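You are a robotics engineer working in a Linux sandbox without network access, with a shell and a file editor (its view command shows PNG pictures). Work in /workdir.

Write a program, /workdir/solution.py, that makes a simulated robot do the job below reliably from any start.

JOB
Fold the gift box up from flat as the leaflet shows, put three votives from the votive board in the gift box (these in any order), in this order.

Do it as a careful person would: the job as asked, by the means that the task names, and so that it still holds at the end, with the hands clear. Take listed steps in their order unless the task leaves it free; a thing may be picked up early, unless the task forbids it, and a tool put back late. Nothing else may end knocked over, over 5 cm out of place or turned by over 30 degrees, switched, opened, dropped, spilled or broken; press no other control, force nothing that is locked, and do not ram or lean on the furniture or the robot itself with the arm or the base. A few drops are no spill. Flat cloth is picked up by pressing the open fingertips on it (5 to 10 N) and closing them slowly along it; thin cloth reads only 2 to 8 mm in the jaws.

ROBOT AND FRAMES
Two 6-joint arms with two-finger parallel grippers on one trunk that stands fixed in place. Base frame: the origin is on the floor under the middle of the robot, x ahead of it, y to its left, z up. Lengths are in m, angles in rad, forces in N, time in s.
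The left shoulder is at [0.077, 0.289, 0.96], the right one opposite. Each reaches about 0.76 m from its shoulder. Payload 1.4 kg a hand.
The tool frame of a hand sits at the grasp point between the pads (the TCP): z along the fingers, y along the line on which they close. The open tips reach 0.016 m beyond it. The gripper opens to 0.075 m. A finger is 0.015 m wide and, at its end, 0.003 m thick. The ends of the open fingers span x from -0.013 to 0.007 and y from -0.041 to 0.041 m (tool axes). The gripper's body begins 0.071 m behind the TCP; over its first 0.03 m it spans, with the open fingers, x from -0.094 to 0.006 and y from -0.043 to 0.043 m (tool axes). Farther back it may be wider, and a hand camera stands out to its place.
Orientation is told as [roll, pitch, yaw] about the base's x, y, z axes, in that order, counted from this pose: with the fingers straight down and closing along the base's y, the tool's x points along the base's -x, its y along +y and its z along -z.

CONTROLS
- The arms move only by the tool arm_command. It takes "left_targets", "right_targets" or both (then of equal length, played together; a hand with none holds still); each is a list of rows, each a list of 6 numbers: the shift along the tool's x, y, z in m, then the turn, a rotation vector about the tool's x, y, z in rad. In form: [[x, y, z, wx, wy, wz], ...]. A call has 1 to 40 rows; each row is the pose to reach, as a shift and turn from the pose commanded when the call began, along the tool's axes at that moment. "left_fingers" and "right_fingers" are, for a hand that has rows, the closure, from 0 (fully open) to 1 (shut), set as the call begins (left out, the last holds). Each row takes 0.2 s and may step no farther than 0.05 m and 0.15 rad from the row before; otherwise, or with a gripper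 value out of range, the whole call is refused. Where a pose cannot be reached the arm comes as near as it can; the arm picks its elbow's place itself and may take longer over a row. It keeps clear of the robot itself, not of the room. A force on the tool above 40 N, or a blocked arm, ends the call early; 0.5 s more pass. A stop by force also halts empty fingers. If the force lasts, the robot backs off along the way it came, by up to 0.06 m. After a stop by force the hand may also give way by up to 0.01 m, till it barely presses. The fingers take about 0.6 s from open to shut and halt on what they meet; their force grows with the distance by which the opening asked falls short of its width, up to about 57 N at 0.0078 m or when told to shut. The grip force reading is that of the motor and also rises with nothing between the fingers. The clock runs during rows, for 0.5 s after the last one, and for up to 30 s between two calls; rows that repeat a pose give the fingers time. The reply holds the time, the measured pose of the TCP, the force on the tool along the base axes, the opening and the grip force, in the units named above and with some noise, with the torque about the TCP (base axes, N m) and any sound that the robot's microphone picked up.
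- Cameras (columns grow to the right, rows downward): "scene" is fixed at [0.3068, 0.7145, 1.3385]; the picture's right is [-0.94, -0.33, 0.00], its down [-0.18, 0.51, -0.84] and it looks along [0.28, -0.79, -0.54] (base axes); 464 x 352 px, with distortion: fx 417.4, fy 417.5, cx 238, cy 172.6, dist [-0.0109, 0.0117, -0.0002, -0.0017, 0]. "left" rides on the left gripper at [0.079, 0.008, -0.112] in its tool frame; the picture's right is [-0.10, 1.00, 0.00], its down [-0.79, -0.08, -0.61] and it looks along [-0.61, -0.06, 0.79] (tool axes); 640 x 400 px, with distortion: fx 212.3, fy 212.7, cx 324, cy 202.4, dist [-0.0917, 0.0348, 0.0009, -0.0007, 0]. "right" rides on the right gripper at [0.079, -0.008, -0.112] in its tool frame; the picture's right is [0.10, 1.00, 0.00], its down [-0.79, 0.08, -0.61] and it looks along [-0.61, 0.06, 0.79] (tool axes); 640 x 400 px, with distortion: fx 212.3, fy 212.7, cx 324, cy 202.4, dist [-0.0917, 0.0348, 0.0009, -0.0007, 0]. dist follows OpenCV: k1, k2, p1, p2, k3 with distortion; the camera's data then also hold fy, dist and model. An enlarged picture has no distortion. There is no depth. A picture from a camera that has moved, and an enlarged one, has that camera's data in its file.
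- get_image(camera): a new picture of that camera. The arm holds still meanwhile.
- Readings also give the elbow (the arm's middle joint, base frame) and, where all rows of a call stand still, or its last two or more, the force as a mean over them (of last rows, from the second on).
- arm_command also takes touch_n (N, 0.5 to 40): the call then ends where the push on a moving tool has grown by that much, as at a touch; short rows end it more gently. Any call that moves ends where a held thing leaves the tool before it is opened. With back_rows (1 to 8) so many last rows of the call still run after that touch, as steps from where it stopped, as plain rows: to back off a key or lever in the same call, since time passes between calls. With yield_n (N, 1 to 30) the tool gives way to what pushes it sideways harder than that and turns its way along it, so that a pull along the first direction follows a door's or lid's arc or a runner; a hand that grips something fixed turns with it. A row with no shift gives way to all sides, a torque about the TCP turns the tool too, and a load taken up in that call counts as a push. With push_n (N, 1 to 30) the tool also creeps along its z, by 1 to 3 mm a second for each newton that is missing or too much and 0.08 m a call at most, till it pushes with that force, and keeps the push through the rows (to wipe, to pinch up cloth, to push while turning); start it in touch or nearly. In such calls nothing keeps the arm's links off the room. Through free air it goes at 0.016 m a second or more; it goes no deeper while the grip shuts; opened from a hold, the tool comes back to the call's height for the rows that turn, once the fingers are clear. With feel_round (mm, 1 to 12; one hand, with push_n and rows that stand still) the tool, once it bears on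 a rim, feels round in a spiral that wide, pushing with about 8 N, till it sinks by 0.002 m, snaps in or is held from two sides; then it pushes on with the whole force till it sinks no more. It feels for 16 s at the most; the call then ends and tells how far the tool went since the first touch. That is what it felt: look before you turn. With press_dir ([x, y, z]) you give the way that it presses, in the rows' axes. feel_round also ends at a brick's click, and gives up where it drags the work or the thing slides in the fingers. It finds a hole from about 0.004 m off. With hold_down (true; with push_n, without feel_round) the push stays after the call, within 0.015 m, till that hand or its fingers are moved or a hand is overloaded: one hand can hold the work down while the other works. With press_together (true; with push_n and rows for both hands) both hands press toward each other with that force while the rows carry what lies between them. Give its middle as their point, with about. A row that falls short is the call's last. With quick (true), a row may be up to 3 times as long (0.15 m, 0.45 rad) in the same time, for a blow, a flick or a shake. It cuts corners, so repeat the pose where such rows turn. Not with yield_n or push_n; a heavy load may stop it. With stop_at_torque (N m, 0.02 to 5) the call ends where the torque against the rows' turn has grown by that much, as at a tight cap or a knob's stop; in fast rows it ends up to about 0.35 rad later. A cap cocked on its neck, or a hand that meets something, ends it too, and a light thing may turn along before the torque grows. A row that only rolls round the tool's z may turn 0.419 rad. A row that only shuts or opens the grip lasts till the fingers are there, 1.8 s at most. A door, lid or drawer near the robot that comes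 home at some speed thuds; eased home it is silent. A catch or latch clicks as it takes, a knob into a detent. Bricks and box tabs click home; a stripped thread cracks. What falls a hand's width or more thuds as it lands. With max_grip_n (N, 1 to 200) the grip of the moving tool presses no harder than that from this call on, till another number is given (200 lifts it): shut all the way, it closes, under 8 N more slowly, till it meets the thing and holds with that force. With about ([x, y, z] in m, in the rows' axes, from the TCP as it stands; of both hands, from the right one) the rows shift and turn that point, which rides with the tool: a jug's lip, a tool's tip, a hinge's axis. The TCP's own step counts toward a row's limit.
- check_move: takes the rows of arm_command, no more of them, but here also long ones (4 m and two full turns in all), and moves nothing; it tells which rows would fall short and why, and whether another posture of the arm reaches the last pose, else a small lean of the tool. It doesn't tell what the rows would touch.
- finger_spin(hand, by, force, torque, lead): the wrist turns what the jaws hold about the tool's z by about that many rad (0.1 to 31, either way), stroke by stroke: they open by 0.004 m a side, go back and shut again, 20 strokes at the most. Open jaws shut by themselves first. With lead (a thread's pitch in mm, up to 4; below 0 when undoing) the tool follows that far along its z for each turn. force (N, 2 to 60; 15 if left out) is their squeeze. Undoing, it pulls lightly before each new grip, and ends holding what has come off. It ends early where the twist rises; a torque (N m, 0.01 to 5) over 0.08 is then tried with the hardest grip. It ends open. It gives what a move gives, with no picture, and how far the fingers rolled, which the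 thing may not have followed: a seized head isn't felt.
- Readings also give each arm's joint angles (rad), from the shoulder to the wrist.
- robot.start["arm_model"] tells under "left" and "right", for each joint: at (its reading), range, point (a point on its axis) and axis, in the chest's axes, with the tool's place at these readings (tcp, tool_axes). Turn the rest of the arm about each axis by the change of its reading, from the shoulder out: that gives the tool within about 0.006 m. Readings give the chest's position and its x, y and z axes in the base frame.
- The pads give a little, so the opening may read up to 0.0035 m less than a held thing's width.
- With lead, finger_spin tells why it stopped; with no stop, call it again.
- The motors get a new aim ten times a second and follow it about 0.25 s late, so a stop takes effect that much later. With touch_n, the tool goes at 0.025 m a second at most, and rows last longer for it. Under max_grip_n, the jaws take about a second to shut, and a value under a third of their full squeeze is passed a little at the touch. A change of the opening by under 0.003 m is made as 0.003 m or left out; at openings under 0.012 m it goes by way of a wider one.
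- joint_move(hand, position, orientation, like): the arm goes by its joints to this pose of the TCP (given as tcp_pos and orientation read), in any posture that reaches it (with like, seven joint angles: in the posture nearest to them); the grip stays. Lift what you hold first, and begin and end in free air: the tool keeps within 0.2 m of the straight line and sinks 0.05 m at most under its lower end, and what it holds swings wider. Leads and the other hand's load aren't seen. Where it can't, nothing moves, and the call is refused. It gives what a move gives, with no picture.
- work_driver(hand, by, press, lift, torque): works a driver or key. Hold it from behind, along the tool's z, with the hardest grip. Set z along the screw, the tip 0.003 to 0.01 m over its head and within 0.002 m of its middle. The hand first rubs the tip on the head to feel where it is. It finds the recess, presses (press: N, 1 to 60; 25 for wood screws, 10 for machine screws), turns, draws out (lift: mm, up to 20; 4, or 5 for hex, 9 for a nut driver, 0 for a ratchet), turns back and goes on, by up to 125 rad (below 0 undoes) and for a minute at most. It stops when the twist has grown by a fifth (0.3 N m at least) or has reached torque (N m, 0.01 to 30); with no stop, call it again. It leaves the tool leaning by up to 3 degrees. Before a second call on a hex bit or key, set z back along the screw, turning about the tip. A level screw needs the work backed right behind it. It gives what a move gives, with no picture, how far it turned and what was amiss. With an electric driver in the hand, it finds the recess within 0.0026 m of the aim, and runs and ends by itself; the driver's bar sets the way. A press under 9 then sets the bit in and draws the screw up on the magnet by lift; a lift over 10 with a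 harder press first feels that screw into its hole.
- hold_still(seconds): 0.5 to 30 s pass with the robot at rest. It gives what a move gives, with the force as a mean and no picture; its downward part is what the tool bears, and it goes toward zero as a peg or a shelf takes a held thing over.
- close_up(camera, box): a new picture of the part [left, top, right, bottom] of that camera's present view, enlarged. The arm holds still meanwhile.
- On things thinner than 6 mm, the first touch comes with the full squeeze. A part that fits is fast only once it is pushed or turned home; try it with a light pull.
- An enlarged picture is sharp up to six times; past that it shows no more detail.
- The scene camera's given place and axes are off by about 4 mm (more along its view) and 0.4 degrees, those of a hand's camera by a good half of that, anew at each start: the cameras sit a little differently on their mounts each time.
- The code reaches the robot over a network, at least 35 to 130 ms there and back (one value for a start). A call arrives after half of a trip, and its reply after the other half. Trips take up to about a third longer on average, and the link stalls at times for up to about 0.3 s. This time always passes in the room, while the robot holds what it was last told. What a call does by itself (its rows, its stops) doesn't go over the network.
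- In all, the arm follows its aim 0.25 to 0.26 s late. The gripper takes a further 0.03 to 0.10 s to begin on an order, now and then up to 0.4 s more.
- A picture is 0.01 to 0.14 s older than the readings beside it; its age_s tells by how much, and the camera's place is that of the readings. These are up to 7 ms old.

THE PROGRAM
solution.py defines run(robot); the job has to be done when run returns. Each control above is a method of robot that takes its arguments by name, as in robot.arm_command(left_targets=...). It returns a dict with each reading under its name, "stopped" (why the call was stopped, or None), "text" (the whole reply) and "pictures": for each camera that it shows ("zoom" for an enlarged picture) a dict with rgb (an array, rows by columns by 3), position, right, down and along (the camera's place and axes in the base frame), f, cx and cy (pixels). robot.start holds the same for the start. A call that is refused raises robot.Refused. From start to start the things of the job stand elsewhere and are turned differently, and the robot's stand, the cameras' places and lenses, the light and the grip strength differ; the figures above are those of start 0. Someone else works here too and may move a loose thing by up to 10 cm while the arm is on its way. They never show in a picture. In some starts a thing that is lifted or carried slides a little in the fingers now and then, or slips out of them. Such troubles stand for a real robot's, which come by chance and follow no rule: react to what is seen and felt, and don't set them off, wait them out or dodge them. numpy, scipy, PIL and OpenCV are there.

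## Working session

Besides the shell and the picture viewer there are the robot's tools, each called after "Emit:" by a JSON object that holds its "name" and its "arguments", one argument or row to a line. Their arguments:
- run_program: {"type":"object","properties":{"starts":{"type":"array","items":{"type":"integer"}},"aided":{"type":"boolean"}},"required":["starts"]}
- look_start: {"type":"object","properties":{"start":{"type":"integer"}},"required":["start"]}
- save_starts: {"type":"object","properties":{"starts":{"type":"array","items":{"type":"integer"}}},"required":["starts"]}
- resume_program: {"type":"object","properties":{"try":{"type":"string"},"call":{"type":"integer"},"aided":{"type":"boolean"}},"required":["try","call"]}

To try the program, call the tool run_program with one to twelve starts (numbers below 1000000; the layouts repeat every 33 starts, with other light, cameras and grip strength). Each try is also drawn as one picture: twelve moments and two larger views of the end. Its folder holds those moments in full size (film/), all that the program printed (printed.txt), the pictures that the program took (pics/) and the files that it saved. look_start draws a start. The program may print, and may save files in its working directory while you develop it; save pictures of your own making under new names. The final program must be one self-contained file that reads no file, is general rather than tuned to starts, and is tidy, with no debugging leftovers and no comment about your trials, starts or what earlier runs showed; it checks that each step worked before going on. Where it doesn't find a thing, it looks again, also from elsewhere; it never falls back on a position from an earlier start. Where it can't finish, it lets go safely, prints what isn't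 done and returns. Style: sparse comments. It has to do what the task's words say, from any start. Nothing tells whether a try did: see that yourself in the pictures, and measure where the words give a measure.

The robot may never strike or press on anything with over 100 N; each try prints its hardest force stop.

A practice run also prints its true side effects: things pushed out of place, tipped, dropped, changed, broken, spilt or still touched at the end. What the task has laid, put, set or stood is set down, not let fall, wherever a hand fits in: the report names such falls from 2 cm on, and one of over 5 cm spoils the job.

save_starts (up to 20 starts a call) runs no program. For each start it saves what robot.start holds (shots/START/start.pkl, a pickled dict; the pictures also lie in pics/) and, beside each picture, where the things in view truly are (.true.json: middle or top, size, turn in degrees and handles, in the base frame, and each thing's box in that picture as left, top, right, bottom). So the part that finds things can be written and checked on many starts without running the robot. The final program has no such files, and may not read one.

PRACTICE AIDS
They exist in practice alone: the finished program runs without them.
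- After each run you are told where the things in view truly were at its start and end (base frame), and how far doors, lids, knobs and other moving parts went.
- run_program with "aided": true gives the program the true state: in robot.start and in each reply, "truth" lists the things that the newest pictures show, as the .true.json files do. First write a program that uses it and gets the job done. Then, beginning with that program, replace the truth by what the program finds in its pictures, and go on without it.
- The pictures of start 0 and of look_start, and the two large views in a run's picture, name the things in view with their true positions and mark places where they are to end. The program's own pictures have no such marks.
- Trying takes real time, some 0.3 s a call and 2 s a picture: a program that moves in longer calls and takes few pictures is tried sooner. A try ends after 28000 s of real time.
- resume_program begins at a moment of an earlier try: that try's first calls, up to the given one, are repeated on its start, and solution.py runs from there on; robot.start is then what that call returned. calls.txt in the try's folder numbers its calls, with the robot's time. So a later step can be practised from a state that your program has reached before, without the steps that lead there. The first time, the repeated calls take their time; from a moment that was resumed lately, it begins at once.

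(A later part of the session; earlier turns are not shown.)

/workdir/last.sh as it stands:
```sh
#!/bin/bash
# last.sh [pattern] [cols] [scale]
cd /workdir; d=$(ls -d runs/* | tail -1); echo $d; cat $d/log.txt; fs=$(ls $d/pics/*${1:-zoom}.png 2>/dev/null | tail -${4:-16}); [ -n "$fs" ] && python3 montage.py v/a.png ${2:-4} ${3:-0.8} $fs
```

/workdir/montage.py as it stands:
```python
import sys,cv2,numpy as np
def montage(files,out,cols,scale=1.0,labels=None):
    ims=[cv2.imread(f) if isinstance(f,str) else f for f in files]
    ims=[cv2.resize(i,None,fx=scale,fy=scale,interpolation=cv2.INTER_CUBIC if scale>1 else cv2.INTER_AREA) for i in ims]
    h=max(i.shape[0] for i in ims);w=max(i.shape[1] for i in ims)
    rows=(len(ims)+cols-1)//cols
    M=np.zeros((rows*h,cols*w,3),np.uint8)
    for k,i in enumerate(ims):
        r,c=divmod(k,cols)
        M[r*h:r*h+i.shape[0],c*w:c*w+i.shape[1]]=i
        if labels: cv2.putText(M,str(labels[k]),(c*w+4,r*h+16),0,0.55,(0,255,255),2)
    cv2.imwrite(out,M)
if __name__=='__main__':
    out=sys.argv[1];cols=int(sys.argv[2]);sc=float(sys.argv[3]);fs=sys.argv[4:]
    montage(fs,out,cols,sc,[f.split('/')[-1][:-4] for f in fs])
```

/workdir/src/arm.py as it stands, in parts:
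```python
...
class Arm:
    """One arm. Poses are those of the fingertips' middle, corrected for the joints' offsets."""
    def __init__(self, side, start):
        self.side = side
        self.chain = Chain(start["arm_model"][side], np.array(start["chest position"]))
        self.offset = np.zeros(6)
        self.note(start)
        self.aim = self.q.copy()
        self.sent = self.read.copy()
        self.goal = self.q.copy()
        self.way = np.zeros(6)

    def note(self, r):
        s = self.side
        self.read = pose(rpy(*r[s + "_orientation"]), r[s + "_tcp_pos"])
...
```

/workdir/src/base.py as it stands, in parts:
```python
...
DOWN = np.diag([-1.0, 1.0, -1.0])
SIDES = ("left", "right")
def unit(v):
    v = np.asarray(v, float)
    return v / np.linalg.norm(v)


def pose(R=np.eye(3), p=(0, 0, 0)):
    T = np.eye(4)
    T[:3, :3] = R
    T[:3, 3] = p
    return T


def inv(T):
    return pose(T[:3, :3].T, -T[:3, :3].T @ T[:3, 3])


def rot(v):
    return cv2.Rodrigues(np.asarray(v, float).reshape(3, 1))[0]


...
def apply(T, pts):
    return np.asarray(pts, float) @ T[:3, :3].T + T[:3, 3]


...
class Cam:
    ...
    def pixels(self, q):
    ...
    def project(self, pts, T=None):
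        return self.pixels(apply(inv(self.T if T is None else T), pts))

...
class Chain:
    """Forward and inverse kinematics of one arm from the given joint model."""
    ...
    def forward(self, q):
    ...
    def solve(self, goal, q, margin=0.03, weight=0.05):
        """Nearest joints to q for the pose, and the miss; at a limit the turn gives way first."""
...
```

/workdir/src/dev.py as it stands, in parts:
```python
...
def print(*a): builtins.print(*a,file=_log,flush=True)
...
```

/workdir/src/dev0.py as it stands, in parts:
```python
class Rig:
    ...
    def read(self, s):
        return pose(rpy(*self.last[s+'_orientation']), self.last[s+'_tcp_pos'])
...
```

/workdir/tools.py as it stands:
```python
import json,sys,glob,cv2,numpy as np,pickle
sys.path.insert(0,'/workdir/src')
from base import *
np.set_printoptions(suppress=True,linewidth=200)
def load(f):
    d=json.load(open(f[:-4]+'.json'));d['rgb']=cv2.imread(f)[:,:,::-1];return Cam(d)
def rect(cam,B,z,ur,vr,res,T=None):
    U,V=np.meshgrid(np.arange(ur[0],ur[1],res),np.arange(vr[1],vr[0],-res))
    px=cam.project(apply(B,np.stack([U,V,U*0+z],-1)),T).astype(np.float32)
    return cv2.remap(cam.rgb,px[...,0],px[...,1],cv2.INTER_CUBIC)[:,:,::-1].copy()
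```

Emit:
{"name": "run_program", "arguments": {
  "starts": [12],
  "aided": true
}}

```text
start 12: the program ran to its end; ended at 33 s after 24 calls; force stops 0; side effects: none; picture: runs/030_start12/film.png
truly, at the start (base frame, m): gift box middle [0.442, 0.194, 0.741], turned -88.0 degrees; votive middle [0.404, -0.104, 0.769], turned -88.0 degrees; gift box inside top [0.446, 0.194, 0.743], turned -88.0 degrees; votive middle [0.578, -0.098, 0.769], turned -88.0 degrees; votive middle [0.491, -0.101, 0.769], turned -88.0 degrees; gift box front wall middle [0.359, 0.191, 0.741], turned to -0.0 degrees (shut 90.0, open 0.0); gift box right front ear middle [0.365, 0.066, 0.741], turned to -0.0 degrees (shut 90.0, open 0.0); gift box left front ear middle [0.355, 0.315, 0.741], turned to -0.0 degrees (shut 90.0, open 0.0); gift box right outer wall middle [0.447, 0.064, 0.741], turned to 0.0 degrees (shut 90.0, open 0.0); gift box right wall top middle [0.449, 0.034, 0.741], turned to -0.0 degrees (shut 90.0, open 0.0); gift box left outer wall middle [0.436, 0.324, 0.741], turned to 0.0 degrees (shut 90.0, open 0.0); gift box right inner wall middle [0.45, 0.005, 0.741], turned to -0.0 degrees (shut 90.0, open 0.0); gift box left wall top middle [0.435, 0.354, 0.741], turned to -0.0 degrees (shut 90.0, open 0.0); gift box back wall middle [0.525, 0.198, 0.741], turned to -0.0 degrees (shut 90.0, open 0.0); gift box left inner wall middle [0.434, 0.383, 0.741], turned to -0.0 degrees (shut 90.0, open 0.0); gift box right back ear middle [0.529, 0.073, 0.741], turned to -0.0 degrees (shut 90.0, open 0.0)
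truly, at the end (base frame, m): gift box middle [0.442, 0.194, 0.741], turned -88.0 degrees; votive middle [0.404, -0.104, 0.769], turned -88.0 degrees; gift box inside top [0.446, 0.194, 0.743], turned -88.0 degrees; votive middle [0.578, -0.098, 0.769], turned -88.0 degrees; votive middle [0.491, -0.101, 0.769], turned -88.0 degrees; gift box right front ear middle [0.365, 0.066, 0.741], turned to -0.0 degrees (shut 90.0, open 0.0); gift box right outer wall middle [0.447, 0.064, 0.741], turned to 0.0 degrees (shut 90.0, open 0.0); gift box right wall top middle [0.449, 0.034, 0.741], turned to -0.0 degrees (shut 90.0, open 0.0); gift box right inner wall middle [0.45, 0.005, 0.741], turned to -0.0 degrees (shut 90.0, open 0.0); votive board middle [0.491, -0.101, 0.743], turned -88.0 degrees; gift box front wall middle [0.359, 0.191, 0.741], turned to -0.0 degrees (shut 90.0, open 0.0); gift box right back ear middle [0.529, 0.073, 0.741], turned to -0.0 degrees (shut 90.0, open 0.0); gift box back wall middle [0.525, 0.198, 0.741], turned to -0.0 degrees (shut 90.0, open 0.0); gift box left front ear middle [0.355, 0.315, 0.741], turned to -0.0 degrees (shut 90.0, open 0.0); gift box left outer wall middle [0.436, 0.324, 0.741], turned to 0.0 degrees (shut 90.0, open 0.0); gift box left wall top middle [0.435, 0.354, 0.741], turned to -0.0 degrees (shut 90.0, open 0.0)
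truly, parts that move: gift box front wall turns from 90 (shut) to 0 (open) degrees: -0 at the start, -0 to -0 on the way, -0 at the end; gift box right front ear turns from 90 (shut) to 0 (open) degrees: -0 at the start, -0 to -0 on the way, -0 at the end; gift box left front ear turns from 90 (shut) to 0 (open) degrees: -0 at the start, -0 to -0 on the way, -0 at the end; gift box right outer wall turns from 90 (shut) to 0 (open) degrees: 0 at the start, 0 to 0 on the way, 0 at the end; gift box right wall top turns from 90 (shut) to 0 (open) degrees: -0 at the start, -0 to -0 on the way, -0 at the end; gift box left outer wall turns from 90 (shut) to 0 (open) degrees: 0 at the start, 0 to 0 on the way, 0 at the end; gift box right inner wall turns from 90 (shut) to 0 (open) degrees: -0 at the start, -0 to -0 on the way, -0 at the end; gift box left wall top turns from 90 (shut) to 0 (open) degrees: -0 at the start, -0 to -0 on the way, -0 at the end
```

```bash
cd /workdir; ./last.sh right 4 0.6 8
```

```text
runs/030_start12
0 0 304.35872515316055 201.79083812407768
0 1 303.88600078498445 201.50111825235425
-90 0 316.8772560334952 203.8000692176399
-90 1 317.3843364540602 203.69518674491187
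-45 0 308.11378519766026 205.16712731841045
REACH left 0.0086 [ 32.  18.  99.  63.  86. 113.]
90 0 314.2673144656427 195.11546385371074
REACH left 0.0086 [ 32.  18.  99.  63.  86. 113.]
90 1 314.4267949648288 195.1182521373078
```

View /workdir/v/a.png

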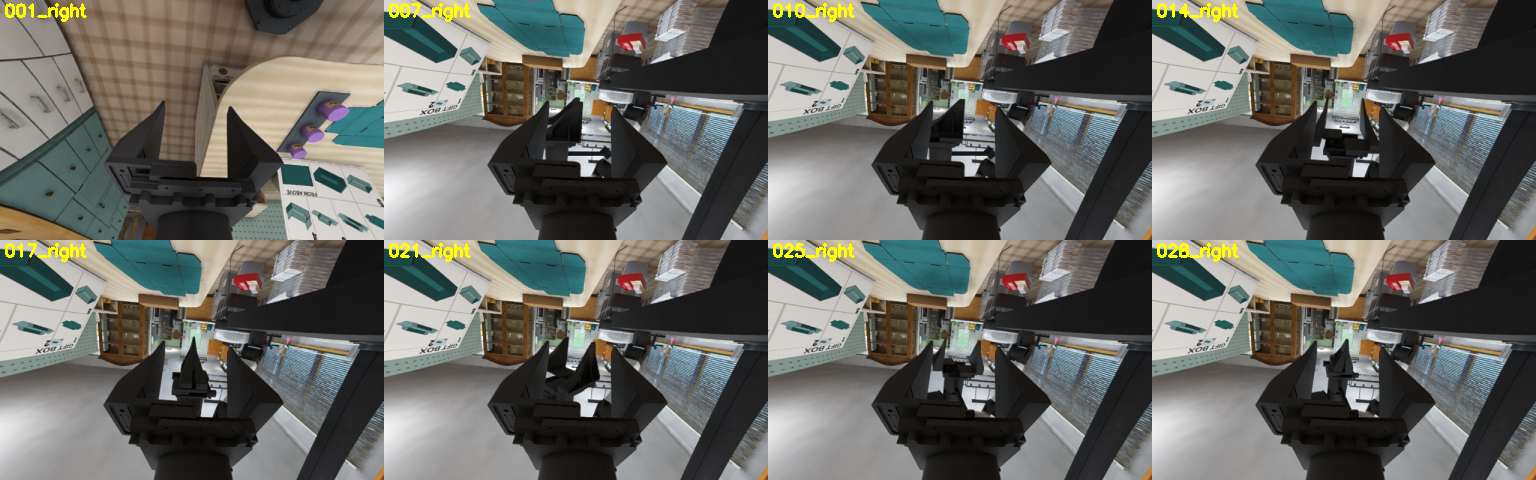

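```bash
cd /workdir; python3 - <<'E'
from tools import *
out=pickle.load(open('runs/030_start12/hands.pkl','rb'))
ims=[]
for k,plane in ((1,'xz'),(3,'yz'),(2,'yz')):
    head,f,T,pic=out[k];c=Cam(pic)
    a=np.arange(-.11,.06,.0003) if plane=='xz' else np.arange(-.085,.085,.0003);z=np.arange(-.14,.02,.0003)
    A,Zz=np.meshgrid(a,z)
    P=np.stack([A,A*0,Zz],-1) if plane=='xz' else np.stack([A*0-.005,A,Zz],-1)
    px=c.project(apply(T,P)).astype(np.float32)
    im=cv2.remap(c.rgb,px[...,0],px[...,1],cv2.INTER_CUBIC)[:,:,::-1]
    im=(255*(im/255.)**0.5).astype(np.uint8).copy()
    for v in np.arange(-.1,.09,.02):
        x=int((v-a[0])/.0003);cv2.line(im,(x,0),(x,600),(0,255,0) if abs(v)<1e-6 else (0,0,255),1);cv2.putText(im,f'{v*1e3:.0f}',(x+2,12),0,.4,(0,255,255))
    for v in np.arange(-.12,.02,.02):
        y=int((v-z[0])/.0003);cv2.line(im,(0,y),(700,y),(0,255,0) if abs(v)<1e-6 else (0,0,255),1);cv2.putText(im,f'{v*1e3:.0f}',(2,y-2),0,.4,(0,255,255))
    ims.append(im);print((inv(T)@c.T)[:3,3])
cv2.imwrite('v/a.png',np.hstack(ims))
E
```

```text
[-0.00770244 -0.28721638  0.02914782]
[-0.2899419   0.00878616  0.02355774]
[-0.28993152  0.00793358  0.02307498]
```

View /workdir/v/a.png

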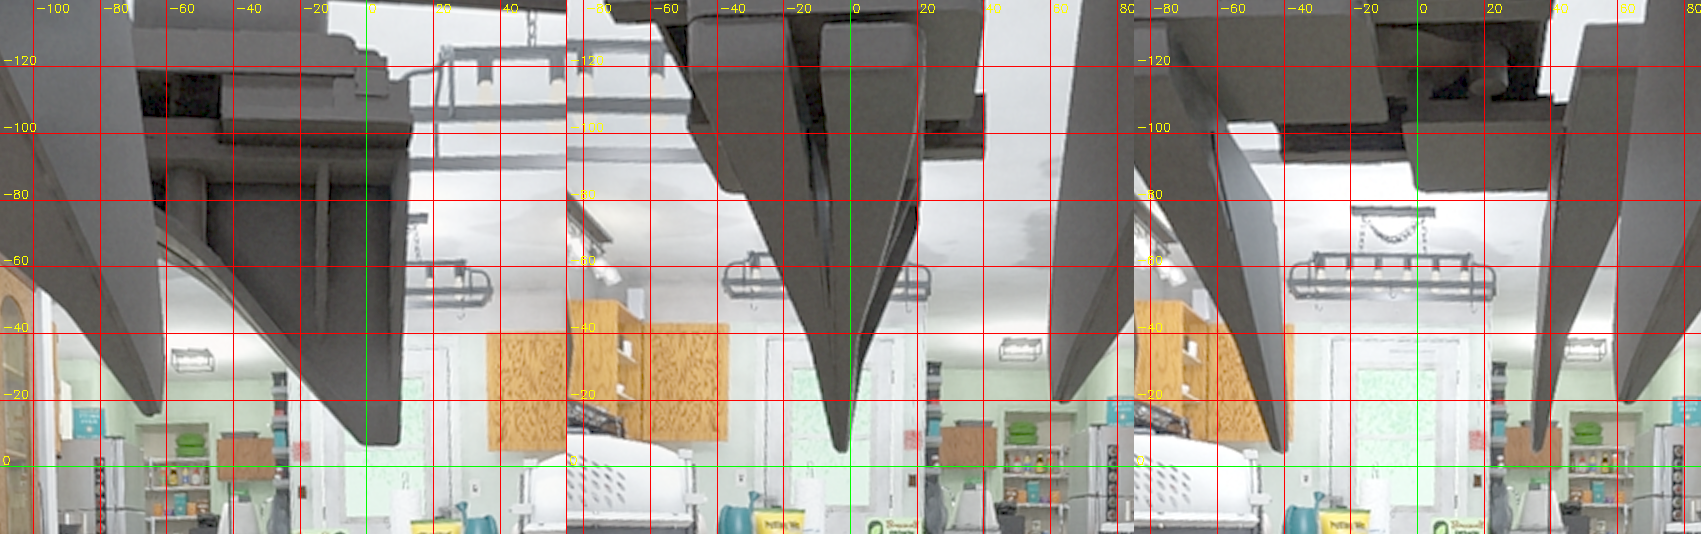

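```bash
cd /workdir
cat > reach.py <<'E'
from tools import *
st=pickle.load(open('shots/0/start.pkl','rb'))
ch={s:Chain(st['arm_model'][s],np.array(st['chest position'])) for s in SIDES}
q0={s:np.array(st[s+'_joint angles'])[ch[s].keep] for s in SIDES}
def hand(B,p,head,lean=0,side=0):
    R=rot([0,0,np.radians(head)])@rot([np.radians(side),0,0])@rot([0,-np.radians(lean),0])@DOWN
    return B@pose(R,np.array(p)/1000)
def truth(i):
    th=[]
    for c in ['scene','left','right']: th+=json.load(open(f'shots/{i}/pics/000_{c}.true.json'))['things']
    return th
def tb(i):
    b=[t for t in truth(i) if t['name']=='gift box'][0]
    y=b['yaw'] if b['yaw']<0 else b['yaw']-180
    return pose(rot([0,0,np.radians(y)]),[b['centre'][0],b['centre'][1],0.74]),y
def ok(s,T,q=None):
    q,e=ch[s].solve(T@pose(p=(0,0,-.016)),q0[s] if q is None else q,0.08)
    return e<5e-4 and q[2]<np.radians(135),q
if __name__=='__main__':
  print(np.degrees(ch['left'].range).round())
  for i in range(33):
    B,y=tb(i);out=[]
    for lean in (0,10,20,30):
        best=(-9,0)
        for u in (-85,-40,0,40,85):
            q=None;m=-9
            for al in range(3,-43,-5):
                o,q=ok('left',hand(B,(u,-42,3),0,lean,al)@pose(p=(0,-.033,0)),q)
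                if not o: break
                m=-al
            if m>best[0]: best=(m,u)
        out.append(best)
    print(i,B[:2,3].round(2),y,out)
E
python3 reach.py
```

```text
[[-148.  173.]
 [ -88.  118.]
 [   2.  175.]
 [ -88.   88.]
 [   2.  178.]
 [-118.  118.]]
0 [0.52 0.1 ] -117.0 [(17, -85), (17, -40), (17, 0), (17, 40)]
1 [0.45 0.14] -74.0 [(37, -85), (42, -85), (42, -85), (42, 0)]
2 [0.39 0.19] -65.0 [(42, -40), (42, 0), (42, 40), (42, 85)]
3 [0.45 0.12] -102.0 [(27, -85), (27, -85), (32, 0), (32, -40)]
4 [0.42 0.12] -110.0 [(32, -85), (32, -85), (32, -85), (37, 85)]
5 [0.5 0.3] -98.0 [(27, -85), (27, 0), (27, 40), (27, 85)]
6 [0.52 0.26] -68.0 [(27, -85), (32, -85), (32, -85), (37, -40)]
7 [0.5  0.25] -104.0 [(27, -85), (27, 0), (27, 40), (27, 85)]
8 [0.49 0.16] -59.0 [(37, -85), (42, -85), (42, -85), (42, -40)]
9 [0.53 0.2 ] -86.0 [(22, -85), (22, -85), (27, -40), (27, -40)]
10 [0.51 0.08] -71.0 [(27, -85), (32, -85), (37, -85), (42, -85)]
11 [0.47 0.25] -111.0 [(32, -85), (32, 0), (32, 85), (27, 40)]
12 [0.44 0.19] -88.0 [(37, -85), (37, -85), (37, -85), (42, 85)]
13 [0.46 0.24] -81.0 [(32, -85), (32, -85), (37, -40), (37, -40)]
14 [0.5  0.07] -88.0 [(22, -85), (27, -85), (27, -85), (32, -85)]
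15 [0.49 0.19] -62.0 [(32, -85), (37, -85), (42, -85), (42, -40)]
16 [0.5  0.13] -63.0 [(32, -85), (37, -85), (42, -85), (42, -85)]
17 [0.44 0.12] -111.0 [(27, -85), (27, -85), (32, 40), (32, 40)]
18 [0.53 0.19] -69.0 [(27, -85), (32, -85), (32, -85), (37, -85)]
19 [0.47 0.12] -100.0 [(27, -85), (27, -85), (27, -85), (32, 40)]
20 [0.42 0.12] -105.0 [(32, -85), (32, -85), (37, 40), (37, 0)]
21 [0.49 0.06] -88.0 [(22, -85), (27, -85), (32, -85), (32, -85)]
22 [0.5  0.07] -107.0 [(17, -85), (17, -85), (22, 0), (22, 0)]
23 [0.43 0.02] -105.0 [(27, -85), (27, -85), (27, -85), (32, -85)]
24 [0.38 0.12] -118.0 [(37, -85), (37, -40), (37, 0), (37, 0)]
25 [0.47 0.14] -114.0 [(27, -85), (27, -85), (27, 0), (27, 40)]
26 [0.46 0.02] -56.0 [(42, -85), (42, -85), (42, -85), (42, -85)]
27 [0.37 0.21] -72.0 [(42, 0), (42, 40), (42, 85), (-9, 0)]
28 [0.52 0.17] -58.0 [(32, -85), (37, -85), (42, -85), (42, -85)]
29 [0.5  0.16] -84.0 [(27, -85), (27, -85), (27, -85), (32, -85)]
30 [0.42 0.19] -118.0 [(37, -85), (37, 0), (37, 85), (37, 85)]
31 [0.5  0.14] -76.0 [(27, -85), (32, -85), (37, -85), (37, -85)]
32 [0.44 0.15] -109.0 [(32, -85), (32, -85), (32, 0), (32, 0)]
```

```bash
cd /workdir; wc cal*.py; cat cal3.py | head -60; cat cal4.py | head -50; ls runs/003_start10/pics | wc -l; ls src; python3 -c "
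import pickle;d=pickle.load(open('caldata.pkl','rb'));print(type(d),len(d))"
```

```text
  14   28  638 cal.py
  40  111 2211 cal2.py
  14   27  617 cal3.py
  14   33  770 cal4.py
  82  199 4236 total
from tools import *
exec(open('cal2.py').read().split('for key,d')[0])
for key,d in data.items():
    ch=Chain(d['model'],np.array([0,0,.96]))
    rows=d['rows'];L=[];V=[];TA=[]
    for a,r in zip(rows,rows[1:]):
        qc=ch.solve(r['cmd'],r['q'],0)[0];qr=ch.solve(r['Tr'],r['q'],0)[0]
        qp=ch.solve(between(a['cmd'],r['cmd'],0.7),r['q'],0)[0]
        L.append(np.degrees(qc-qr));V.append(np.degrees(qc-qp));TA.append(grav(ch,qr))
    L=np.array(L);V=np.array(V);TA=np.array(TA)
    print(key)
    for j in range(6):
        p=V[:,j]>1.5;m=V[:,j]<-1.5
        print(j,'+',L[p,j].round(1),'-',L[m,j].round(1))
from tools import *
for run in ['005_start23','005_start56']:
    B,model,log=pickle.load(open(f'runs/{run}/cal.pkl','rb'))
    for side in SIDES:
        ch=Chain(model[side],np.array([0,0,.96]))
        D=[];Tq=[]
        for s,cmd,r,cd in log:
            if s!=side: continue
            Tr=pose(rpy(*r[s+'_orientation']),r[s+'_tcp_pos']);q=np.array(r[s+'_joint angles'])[[0,1,3,4,5,6]]
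            qc=ch.solve(cmd,q,0)[0];T,ax,pt=ch.forward(q)
            tau=np.cross(ax,T[:3,3]-pt)@np.array(r[s+'_wrist_force'])+ax@np.array(r[s+'_moment'])
            D.append(qc-q);Tq.append(-tau)
        D=np.array(D);Tq=np.array(Tq)
        print(run,side,[(np.polyfit(D[:,j],Tq[:,j],1).round(2).tolist(),round(np.corrcoef(D[:,j],Tq[:,j])[0,1],2).item()) for j in range(6)])
14
arm.py
base.py
dev.py
dev0.py
e1.py
e10.py
e11.py
e12.py
e13.py
e14.py
e15.py
e16.py
e17.py
e2.py
e3.py
e4.py
e5.py
e6.py
e7.py
e8.py
e9.py
flat.py
<class 'dict'> 4
```

```bash
cd /workdir; cat cal.py cal2.py; ls runs/005_start23 runs/005_start23/pics | head -40; python3 cal2.py 2>&1 | tail -30
```

```text
from tools import *
exec(open('src/flat.py').read())
from scipy.optimize import least_squares
import sys
data={}
for run in ['005_start23','005_start56']:
    B,model,log=pickle.load(open(f'runs/{run}/cal.pkl','rb'))
    for s,cmd,r,cd in log:
        c=Cam.__new__(Cam);c.__dict__=cd
        C,n,e=fit_flat(c,inv(c.T)@B)
        Tr=pose(rpy(*r[s+'_orientation']),r[s+'_tcp_pos'])
        q=np.array(r[s+'_joint angles'])[[0,1,3,4,5,6]]
        data.setdefault((run,s),dict(model=model[s],rows=[],B=B))['rows'].append(dict(cmd=cmd,Tr=Tr,q=q,cam=c.T,true=B@inv(C),n=n,e=e,F=r[s+'_wrist_force']))
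pickle.dump(data,open('caldata.pkl','wb'))
from tools import *
from scipy.optimize import least_squares
data=pickle.load(open('caldata.pkl','rb'))
def grav(ch,q):
    T,ax,pt=ch.forward(q)
    ms=[(1,1.5,(pt[1]+pt[2])/2),(2,1.0,(pt[2]+pt[3])/2),(3,.45,pt[4]),(4,.4,pt[5]),(5,.7,apply(T,[-.04,0,-.09]))]
    tau=np.zeros(6)
    for j in range(6):
        for k,m,c in ms:
            if k>=j: tau[j]+=ax[j]@np.cross(c-pt[j],[0,0,-9.81*m])
    return tau
for key,d in data.items():
    ch=Chain(d['model'],np.array([0,0,.96]))
    rows=[r for r in d['rows'] if r['n']>100]
    X0=None
    for r in rows:
        r['X']=inv(r['Tr'])@r['cam']
    X=pose(Rot.from_matrix([r['X'][:3,:3] for r in rows]).mean().as_matrix(),np.mean([r['X'][:3,3] for r in rows],0))
    for r in rows:
        r['qr']=ch.solve(r['cam']@inv(X),r['q'],0)[0];r['qc']=ch.solve(r['cmd'],r['q'],0)[0];r['tau']=grav(ch,r['qr'])
    B=d['B']
    for mode in ['off','grav','grav+sgn','all']:
        def f(x,full=False):
            out=[]
            M=pose(rot(x[9:12]),x[6:9]); Bx=B@pose(rot([0,0,x[14]]),[x[12],x[13],x[15]])@inv(B)
            for r in rows:
                q=r['qr']+x[:6]
                if mode!='off': q=q+x[16:22]*r['tau']
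                if mode in('grav+sgn','all'): q=q+x[22:28]*np.tanh(r['tau']/0.1)
                if mode=='all': q=q+x[28:34]*np.tanh((r['qr']-r['qc'])/0.003)
                P=ch.forward(q)[0]@X@M@inv(X); Q=Bx@r['true']@inv(X)
                out+=[(Q-P)[:3,3]/0.0007,rotvec(Q[:3,:3]@P[:3,:3].T)/0.005]
            if full: return np.array(out).reshape(-1,6)
            return np.r_[np.concatenate(out),x[:6]/0.03,x[6:9]/0.0025,x[9:12]/0.005,x[12:14]/0.0004,x[14]/0.006,x[15]/0.002,x[16:22]/0.02,x[22:34]/0.01]
        x=least_squares(f,np.zeros(34)).x
        R=f(x,True)
        print(key,mode,'rms mm',(R[:,:3].std(0)*.7).round(2),'deg',np.degrees(R[:,3:].std(0)*.005).round(2))
    print(' off',np.degrees(x[:6]).round(2),'mount',(x[6:9]*1e3).round(1),np.degrees(x[9:12]).round(2),'box',(x[12:16]*1e3).round(1),'\n c',np.degrees(x[16:22]).round(2),'sg',np.degrees(x[22:28]).round(2),'dir',np.degrees(x[28:]).round(2))
    print(' tau',np.mean([r['tau'] for r in rows],0).round(2),np.std([r['tau'] for r in rows],0).round(2))
print(X)
runs/005_start23:
cal.pkl
calls.txt
film
film.png
pics
printed.txt
solution.py

runs/005_start23/pics:
000_left.json
000_left.png
000_right.json
000_right.png
000_scene.json
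000_scene.png
002_zoom.json
002_zoom.png
003_zoom.json
003_zoom.png
004_zoom.json
004_zoom.png
005_zoom.json
005_zoom.png
006_zoom.json
006_zoom.png
007_zoom.json
007_zoom.png
010_left.json
010_left.png
012_left.json
012_left.png
014_left.json
014_left.png
017_left.json
017_left.png
019_left.json
019_left.png
021_left.json
021_left.png
('005_start23', 'left') grav+sgn rms mm [1.23 1.64 1.07] deg [0.23 0.36 0.3 ]
('005_start23', 'left') all rms mm [0.9  1.23 0.92] deg [0.23 0.34 0.24]
 off [-1.65  1.23 -1.63  1.99 -1.28  0.49] mount [ 0.9  1.4 -1.3] [-0.27 -0.03 -0.08] box [-0.3 -1.  13.5  2.4] 
 c [-0.   -0.05  0.25 -0.02 -0.55  0.2 ] sg [-0.    0.14 -0.18  0.29  0.16  0.5 ] dir [ 0.24  0.07 -0.04  0.06  0.01  0.04]
 tau [ 0.   10.87  5.19  0.47 -0.02  0.  ] [0.   1.43 0.24 0.36 0.2  0.01]
('005_start23', 'right') off rms mm [0.91 0.93 0.75] deg [0.32 0.32 0.26]
('005_start23', 'right') grav rms mm [0.83 0.91 0.75] deg [0.25 0.23 0.24]
('005_start23', 'right') grav+sgn rms mm [0.84 0.86 0.78] deg [0.23 0.21 0.24]
('005_start23', 'right') all rms mm [0.55 0.67 0.77] deg [0.23 0.16 0.19]
 off [ 0.45  0.16  0.04 -0.95  1.92 -0.12] mount [ 1.9  1.4 -0.3] [-0.53 -0.19 -0.22] box [ 0.2 -0.1  3.8 -0.8] 
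 c [-0.    0.03 -0.03  0.44 -0.51  0.06] sg [0.   0.02 0.   0.11 0.19 0.14] dir [0.15 0.03 0.   0.13 0.15 0.11]
 tau [ 0.   11.07  5.17  0.46 -0.07  0.  ] [0.   1.6  0.34 0.37 0.19 0.01]
('005_start56', 'left') off rms mm [1.47 1.42 1.34] deg [0.26 0.44 0.32]
('005_start56', 'left') grav rms mm [1.38 1.51 1.08] deg [0.23 0.36 0.33]
('005_start56', 'left') grav+sgn rms mm [1.39 1.47 1.08] deg [0.23 0.35 0.33]
('005_start56', 'left') all rms mm [1.16 1.28 0.87] deg [0.22 0.3  0.22]
 off [-1.62  1.58 -1.78  1.92 -1.13  0.47] mount [ 0.5  2.9 -2.4] [-0.17 -0.02 -0.05] box [-0.4 -1.3 11.6  1.3] 
 c [ 0.   -0.06  0.27  0.23 -0.48  0.07] sg [-0.    0.18 -0.2   0.17  0.21  0.16] dir [ 0.18  0.09 -0.05  0.15  0.06  0.1 ]
 tau [ 0.   10.84  5.19  0.48 -0.02  0.  ] [0.   1.44 0.24 0.36 0.2  0.01]
('005_start56', 'right') off rms mm [1.13 0.81 0.69] deg [0.24 0.37 0.27]
('005_start56', 'right') grav rms mm [1.08 0.74 0.68] deg [0.2  0.28 0.26]
('005_start56', 'right') grav+sgn rms mm [1.09 0.7  0.68] deg [0.2  0.26 0.26]
('005_start56', 'right') all rms mm [0.78 0.62 0.69] deg [0.18 0.21 0.21]
 off [ 0.5  -0.29  0.26 -0.89  1.74 -0.07] mount [ 2.8 -0.5 -0.5] [-0.23  0.07 -0.05] box [-0.1  0.1  4.   0.5] 
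 c [-0.    0.05 -0.06  0.42 -0.48  0.06] sg [ 0.   -0.03  0.03  0.14  0.15  0.16] dir [ 0.1   0.01 -0.03  0.14  0.22  0.13]
 tau [ 0.   11.06  5.17  0.46 -0.07  0.  ] [0.   1.61 0.34 0.37 0.19 0.01]
[[ 0.09931049 -0.78694098 -0.60898384  0.07913342]
 [ 0.99505646  0.07869837  0.06057398 -0.00770273]
 [ 0.00025789 -0.61198893  0.79086628 -0.11243972]
 [ 0.          0.          0.          1.        ]]
```

```bash
cd /workdir; mkdir -p old; mv src/e[0-9].py src/e1[0-4].py src/dev0.py old/; cp src/*.py old/; cat > src/box.py <<'E'


HALF = 0.0014


def blank():
    """The panels as {name: (parent, hinge point, hinge axis, outline)}, drawn flat in the box frame."""
    def strip(u0, v0, u1, v1):
        return [(u0, -v0), (u1, -v1), (u1, v1), (u0, v0)]

    parts = {"base": (None, (0, 0), (1, 0), strip(-103.1, 56.5, 103.1, 56.5))}
    ear = np.array([(99.8, 59.5), (151.7, 59.5), (151.7, 92), (128, 106.2), (99.8, 107.4)])
    for s in (-1, 1):
        parts["wall", s] = ("base", (0, s * 56.5), (s, 0), np.add(strip(-99.8, 26.45, 99.8, 26.45), (0, s * 82.95)))
        for e in (-1, 1):
            parts["ear", s, e] = (("wall", s), (e * 99.8, 0), (0, -e), ear * (e, s))
    for e in (-1, 1):
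        parts["outer", e] = ("base", (e * 103.1, 0), (0, -e), strip(e * 103.1, 57.9, e * 156.2, 57.9))
        parts["top", e] = (("outer", e), (e * 156.2, 0), (0, -e), strip(e * 156.2, 54.2, e * 163.1, 54.2))
        parts["inner", e] = (("top", e), (e * 163.1, 0), (0, -e), strip(e * 163.1, 54.2, e * 212.8, 51))
    return {k: (parent, np.r_[np.divide(at, 1000), HALF], np.r_[axis, 0.0],
                np.c_[np.divide(outline, 1000), np.full(len(outline), HALF)])
            for k, (parent, at, axis, outline) in parts.items()}


PANELS = blank()
NAMES = list(PANELS)
CREASE = {k: 3 + i for i, k in enumerate(NAMES) if i}
PLACE = [0, 1, 3]
OFFSET = {"left": slice(16, 22), "right": slice(28, 34)}
MOUNT = {"left": slice(22, 28), "right": slice(34, 40)}
PLAY = slice(40, 46)


def rim_points(step=0.005):
    """Points along all panel edges: panel index, place, direction, outward normal."""
    rows = []
    for i, (name, (_, _, _, outline)) in enumerate(PANELS.items()):
        for a, b in zip(outline, np.roll(outline, -1, 0)):
            length, d = np.linalg.norm(b - a), unit(b - a)
            n = np.cross(d, (0, 0, 1))
            n *= np.sign(n @ (a - outline.mean(0)))
            for s in np.linspace(0.004, length - 0.004, int(length / step) - 1) if length > 0.012 else []:
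                p = a + d * s
                if abs(p[0]) < 0.21 or not 0.017 < abs(p[1]) < 0.043:
                    rows.append(np.r_[i, p, d, n])
    rows = np.array(rows)
    return rows[:, 0].astype(int), rows[:, 1:4], rows[:, 4:7], rows[:, 7:]


RIM = rim_points()
PRISMS = [np.vstack([o + (0, 0, HALF), o - (0, 0, HALF)]) for _, _, _, o in PANELS.values()]
CARRIES = np.eye(len(NAMES), dtype=bool)
for _i, _name in enumerate(NAMES[1:], 1):
    CARRIES[:, _i] |= CARRIES[:, NAMES.index(PANELS[_name][0])]


def box_frame(x):
    return pose(rot((0, 0, x[3])), x[:3])


def panel_frames(x):
    frames = {"base": box_frame(x)}
    for name in NAMES[1:]:
        parent, at, axis, _ = PANELS[name]
        R = rot(axis * x[CREASE[name]])
        frames[name] = frames[parent] @ pose(R, at - R @ at)
    return np.array(list(frames.values()))


def sample(img, px):
    px = px.astype(np.float32)
    return cv2.remap(img, px[..., 0], px[..., 1], cv2.INTER_LINEAR, borderMode=cv2.BORDER_REPLICATE)


class View:
    """A hand camera's picture, with the joints at which it was taken."""
    SIZE, FOCAL, MIDDLE = (500, 760), 210.0, np.array([380.0, 250.0])

    def __init__(self, cam, arm):
        self.cam, self.arm, self.q = cam, arm, arm.q.copy()
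        a = cv2.GaussianBlur(cam.rgb.astype(np.float32), (0, 0), 0.7)
        self.light = a.mean(2)
        self.tint = 0.6 * a[..., 1] + 0.4 * a[..., 2] - a[..., 0]
        self.teal = (self.tint > 0.3 * a[..., 1] + 4) & (a[..., 1] > 0.75 * a[..., 2])
        bright = self.light > 0.42 * np.percentile(self.light, 85)
        vote = np.where(self.teal, 1.0, -1.0 * bright).astype(np.float32)
        grid = (np.dstack(np.mgrid[:self.SIZE[0], :self.SIZE[1]][::-1]) - self.MIDDLE) / self.FOCAL
        px = cam.pixels(np.dstack([grid, np.ones(self.SIZE)])).astype(np.float32)
        self.vote = cv2.remap(vote, px[..., 0], px[..., 1], cv2.INTER_LINEAR)

    def place(self, x):
        side = self.arm.side
        T, axes, points = self.arm.chain.forward(self.q + x[OFFSET[side]] + x[PLAY])
        m = x[MOUNT[side]]
        return T @ self.arm.camera @ pose(rot(m[3:]), m[:3]), axes, points

    def plain(self, q):
        return np.clip(q[..., :2] / np.maximum(q[..., 2:], 0.005) * self.FOCAL + self.MIDDLE, -2e4, 2e4)

    def draw(self, frames):
        mask = np.zeros(self.SIZE, np.uint8)
        for T, prism in zip(frames, PRISMS):
            hull = cv2.convexHull(np.round(self.plain(apply(T, prism)) * 8).astype(np.int32))
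            cv2.fillConvexPoly(mask, hull, 1, shift=3)
        return mask

    def overlap(self, x, to_camera):
        mask = self.draw(to_camera @ panel_frames(x))
        return cv2.mean(self.vote, mask)[0] * cv2.countNonZero(mask)

    def edges(self, x, reach):
        """Where the box's outline shows within reach pixels of the model's: panel, flat point, normal, pixel."""
        frames = inv(self.place(x)[0]) @ panel_frames(x)
        panel, p, d, n = RIM
        R, cam = frames[panel, :3, :3], self.cam
        q = np.einsum("nij,nj->ni", R, p) + frames[panel, :3, 3]
        across = np.cross(q, np.einsum("nij,nj->ni", R, d))
        across *= np.sign(np.einsum("ni,nij,nj->n", across, R, n))[:, None] / np.linalg.norm(across, axis=1)[:, None]
        face = np.sign((across * R[:, :, 2]).sum(1))[:, None] * HALF
        p, q = p + face * (0, 0, 1), q + face * R[:, :, 2]
        beyond = np.round(self.plain(q + across * q[:, 2:] * 2.5 / self.FOCAL)).astype(int)
        beyond = np.clip(beyond, 0, np.array(self.SIZE[::-1]) - 1)
        px = cam.pixels(q)
        keep = (self.draw(frames)[beyond[:, 1], beyond[:, 0]] == 0) & (q[:, 2] > 0.04)
        keep &= (np.abs(q[:, :2]) < 1.9 * q[:, 2:]).all(1) & (px > 4).all(1) & (px < (cam.w - 5, cam.h - 5)).all(1)
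        if not keep.any():
            return panel[keep], p[keep], px[keep], px[keep]
        along = cam.pixels(q + np.einsum("nij,nj->ni", R, d) * 5e-4) - px
        normal = along[:, ::-1] * (1, -1) / (np.linalg.norm(along, axis=1)[:, None] + 1e-9)
        normal *= np.sign((normal * (cam.pixels(q + across * 5e-4) - px)).sum(1))[:, None]
        panel, p, px, normal = panel[keep], p[keep], px[keep], normal[keep]
        s = np.arange(-reach - 4, reach + 4.01, 0.5)
        line = px[:, None] + s[None, :, None] * normal[:, None]
        tint, light = sample(self.tint, line), sample(self.light, line)
        drop = tint[:, :-4] - tint[:, 4:]
        i, k = np.arange(len(px)), drop[:, 6:-6].argmax(1) + 6
        a, b, c = drop[i, k - 1], drop[i, k], drop[i, k + 1]
        hit = px + normal * (s[k + 2] + 0.5 * np.clip(0.5 * (a - c) / np.minimum(a - 2 * b + c, -1e-6), -1, 1))[:, None]
        inside, outside = tint[i, k - 6], tint[i, k + 10]
        ok = (b > 8) & (inside > 12) & (outside < 0.15 * inside) & (light[i, k + 10] > 1.1 * light[i, k - 6] + 8)
        ok &= (hit > 4).all(1) & (hit < (cam.w - 5, cam.h - 5)).all(1)
        return panel[ok], p[ok], normal[ok], hit[ok]

    def misfit(self, x, panel, p, normal, hit):
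        """Pixel distances of the matched edge points and their derivatives by the state."""
        C, axes, points = self.place(x)
        frames = panel_frames(x)
        w = np.einsum("nij,nj->ni", frames[panel, :3, :3], p) + frames[panel, :3, 3]
        q = apply(inv(C), w)
        px = self.cam.pixels(q)
        slope = np.stack([((self.cam.pixels(q + e) - px) * normal).sum(1) for e in np.eye(3) * 1e-5], 1) / 1e-5
        g = slope @ C[:3, :3].T
        turn = lambda axis, at: (np.cross(axis, w - at) * g).sum(1)
        J = np.zeros((len(w), len(x)))
        J[:, :3], J[:, 3] = g, turn((0, 0, 1), x[:3])
        for i, name in enumerate(NAMES[1:], 1):
            _, at, axis, _ = PANELS[name]
            J[:, CREASE[name]] = turn(frames[i, :3, :3] @ axis, apply(frames[i], at)) * CARRIES[i, panel]
        side = self.arm.side
        J[:, OFFSET[side]] = J[:, PLAY] = -np.stack([turn(a, at) for a, at in zip(axes, points)], 1)
        J[:, MOUNT[side]] = -np.c_[slope, np.cross(q, slope)]
        return ((px - hit) * normal).sum(1), J


class Belief:
    """Gaussian estimate of the box's place and creases and of both arms' joint offsets and camera mounts."""

    def __init__(self):
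        arm = np.r_[np.full(6, 0.03), 0.002, 0.002, 0.003, np.full(3, 0.005)]
        self.x = np.zeros(46)
        self.cov = np.diag(np.r_[0.1, 0.1, 0.01, 1.0, np.full(12, 0.003), arm, arm, np.full(6, 0.003)] ** 2)

    @property
    def frame(self):
        return box_frame(self.x)

    def angle(self, *name):
        return np.degrees(self.x[CREASE[name]])

    def forget(self, index, sigma):
        index = np.arange(len(self.x))[index]
        self.cov[index, :] = self.cov[:, index] = 0
        self.cov[index, index] = np.square(sigma)

    def expect(self, name, degrees, spread):
        self.x[CREASE[name]] = np.radians(degrees)
        self.forget([CREASE[name]], np.radians(spread))

    def climb(self, view, x, index, steps, rounds=4):
        """Pattern search for the state whose silhouette covers the most teal."""
        to_camera = inv(view.place(x)[0])
        best, steps = view.overlap(x, to_camera), np.array(steps, float)
        for _ in range(rounds):
            for _ in range(12):
                before = best
                for i, step in zip(index, steps):
                    for sign in (1, -1):
                        y = x.copy()
                        y[i] += sign * step
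                        score = view.overlap(y, to_camera)
                        if score > best + 2:
                            x, best = y, score
                            break
                if best == before:
                    break
            steps /= 2
        return x, best

    def refine(self, view, x, reaches):
        """Edge fit from x. Returns the state, its covariance and the number of edge points that agree."""
        info = np.linalg.inv(self.cov)
        H, r = info, np.zeros(0)
        for reach in reaches:
            match = view.edges(x, reach)
            if len(match[0]) < 12:
                return x, self.cov, 0
            scale = max(0.6, reach / 6)
            for _ in range(3):
                r, J = view.misfit(x, *match)
                weight = 1 / (1 + (r / scale) ** 2) / (2 * scale) ** 2
                H = info + J.T @ (J * weight[:, None])
                x = x - np.linalg.solve(H, info @ (x - self.x) + J.T @ (weight * r))
        return x, np.linalg.inv(H), int((np.abs(r) < 1).sum())
E
python3 - <<'E'
s=open('/workdir/src/arm.py').read()
s=s.replace("""        self.way = np.zeros(6)

    def note""","""        self.way = np.zeros(6)
        self.camera = inv(self.read) @ Cam(start["pictures"][side]).T

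    def note""")
open('/workdir/src/arm.py','w').write(s)
E
cat > vt.py <<'E'
import sys,pickle,time,json,glob
for f in ('base','box','arm'): exec(open(f'/workdir/src/{f}.py').read())
np.set_printoptions(suppress=True,linewidth=200)
def overlay(view,x,match=None,k=1):
    im=cv2.resize(view.cam.rgb[:,:,::-1],None,fx=k,fy=k,interpolation=cv2.INTER_CUBIC)
    fr=inv(view.place(x)[0])@panel_frames(x)
    for T,(_,_,_,o) in zip(fr,PANELS.values()):
        P=np.vstack([np.linspace(a,b,8) for a,b in zip(o,np.roll(o,-1,0))]);q=apply(T,P)
        if q[:,2].min()>.02: cv2.polylines(im,[np.round(((view.cam.pixels(q)+.5)*k-.5)*8).astype(np.int32)],True,(0,255,255),1,cv2.LINE_AA,3)
    for h in view.edges(x,3)[3]: cv2.circle(im,tuple(int(v) for v in np.round((h+.5)*k-.5)),1,(0,0,255),-1)
    return im
E
cat > vt1.py <<'E'
exec(open('vt.py').read())
from reach import tb
from montage import montage
ims=[]
for i in range(33):
    st=pickle.load(open(f'shots/{i}/start.pkl','rb'));arm=Arm('left',st);v=View(Cam(st['pictures']['left']),arm)
    b=Belief();b.x[2]=.74;t=time.time()
    cands=[]
    for y in (0.0,0.15,0.3):
      for yaw in (-120,-90,-60):
        x=b.x.copy();x[PLACE]=.46,y,np.radians(yaw)
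        cands.append(b.climb(v,x,PLACE,(.04,.04,.2),2))
    x=max(cands,key=lambda c:c[1])[0];x,sc=b.climb(v,x,PLACE,(.01,.01,.05),3)
    b.x=x;x,cov,n=b.refine(v,x,(14,8,4,3))
    B,y=tb(i);print(i,n,((x[:3]-B[:3,3])*1e3).round(),round(np.degrees(x[3])-y,1),round(time.time()-t,1),end=' | ')
    if i<12: ims.append(overlay(v,x)[40:300,120:520])
montage(ims,'v/a.png',4,1,list(range(12)))
E
python3 vt1.py
```

```text
0 112 [10. -7.  4.] -0.5 0.2 | 1 150 [18. -8.  6.] -2.9 0.2 | 2 159 [16. -1.  3.] -0.5 0.3 | 3 154 [20. -0.  9.] -0.1 0.2 | 4 134 [14. -9.  6.] 0.3 0.2 | 5 155 [ 9. -1.  3.] 0.4 0.5 | 6 135 [8. 4. 4.] 1.4 0.2 | 7 155 [ 8. -2.  7.] 0.0 0.3 | 8 138 [ 5. 14.  3.] 4.5 0.5 | 9 142 [7. 4. 4.] 1.9 0.2 | 10 125 [ -3. -20.   2.] -2.1 0.3 | 11 153 [10.  1.  2.] 1.2 0.2 | 12 160 [10.  8.  7.] 2.1 0.4 | 13 164 [18. 19. 10.] 4.5 0.3 | 14 126 [19. -8.  7.] -2.0 0.2 | 15 144 [10. 11.  8.] 2.8 0.4 | 16 157 [22.  3.  9.] -1.3 0.2 | 17 157 [ 7. -9.  6.] -1.4 0.2 | 18 124 [ 17. -14.   5.] -2.6 0.2 | 19 154 [ 21. -10.  12.] -1.9 0.2 | 20 151 [ 4. 13.  2.] 7.7 0.2 | 21 133 [ 7. -8.  5.] -0.7 0.2 | 22 114 [ 1. -2.  0.] 0.7 0.2 | 23 144 [ -1. -12.  -1.] -1.6 0.3 | 24 146 [-4. -3. -3.] 2.1 0.2 | 25 146 [ 0. -7.  4.] -0.4 0.3 | 26 122 [-4.  9. -1.] 2.8 0.2 | 27 156 [18.  1.  6.] -179.2 0.3 | 28 145 [-1. -3. -2.] -1.1 0.2 | 29 137 [ 4. -6. -1.] -0.7 0.2 | 30 132 [ 6. -9.  1.] -0.1 0.3 | 31 126 [0. 1. 1.] 1.1 0.2 | 32 157 [ 4. -5.  1.] 1.3 0.2 | 
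```

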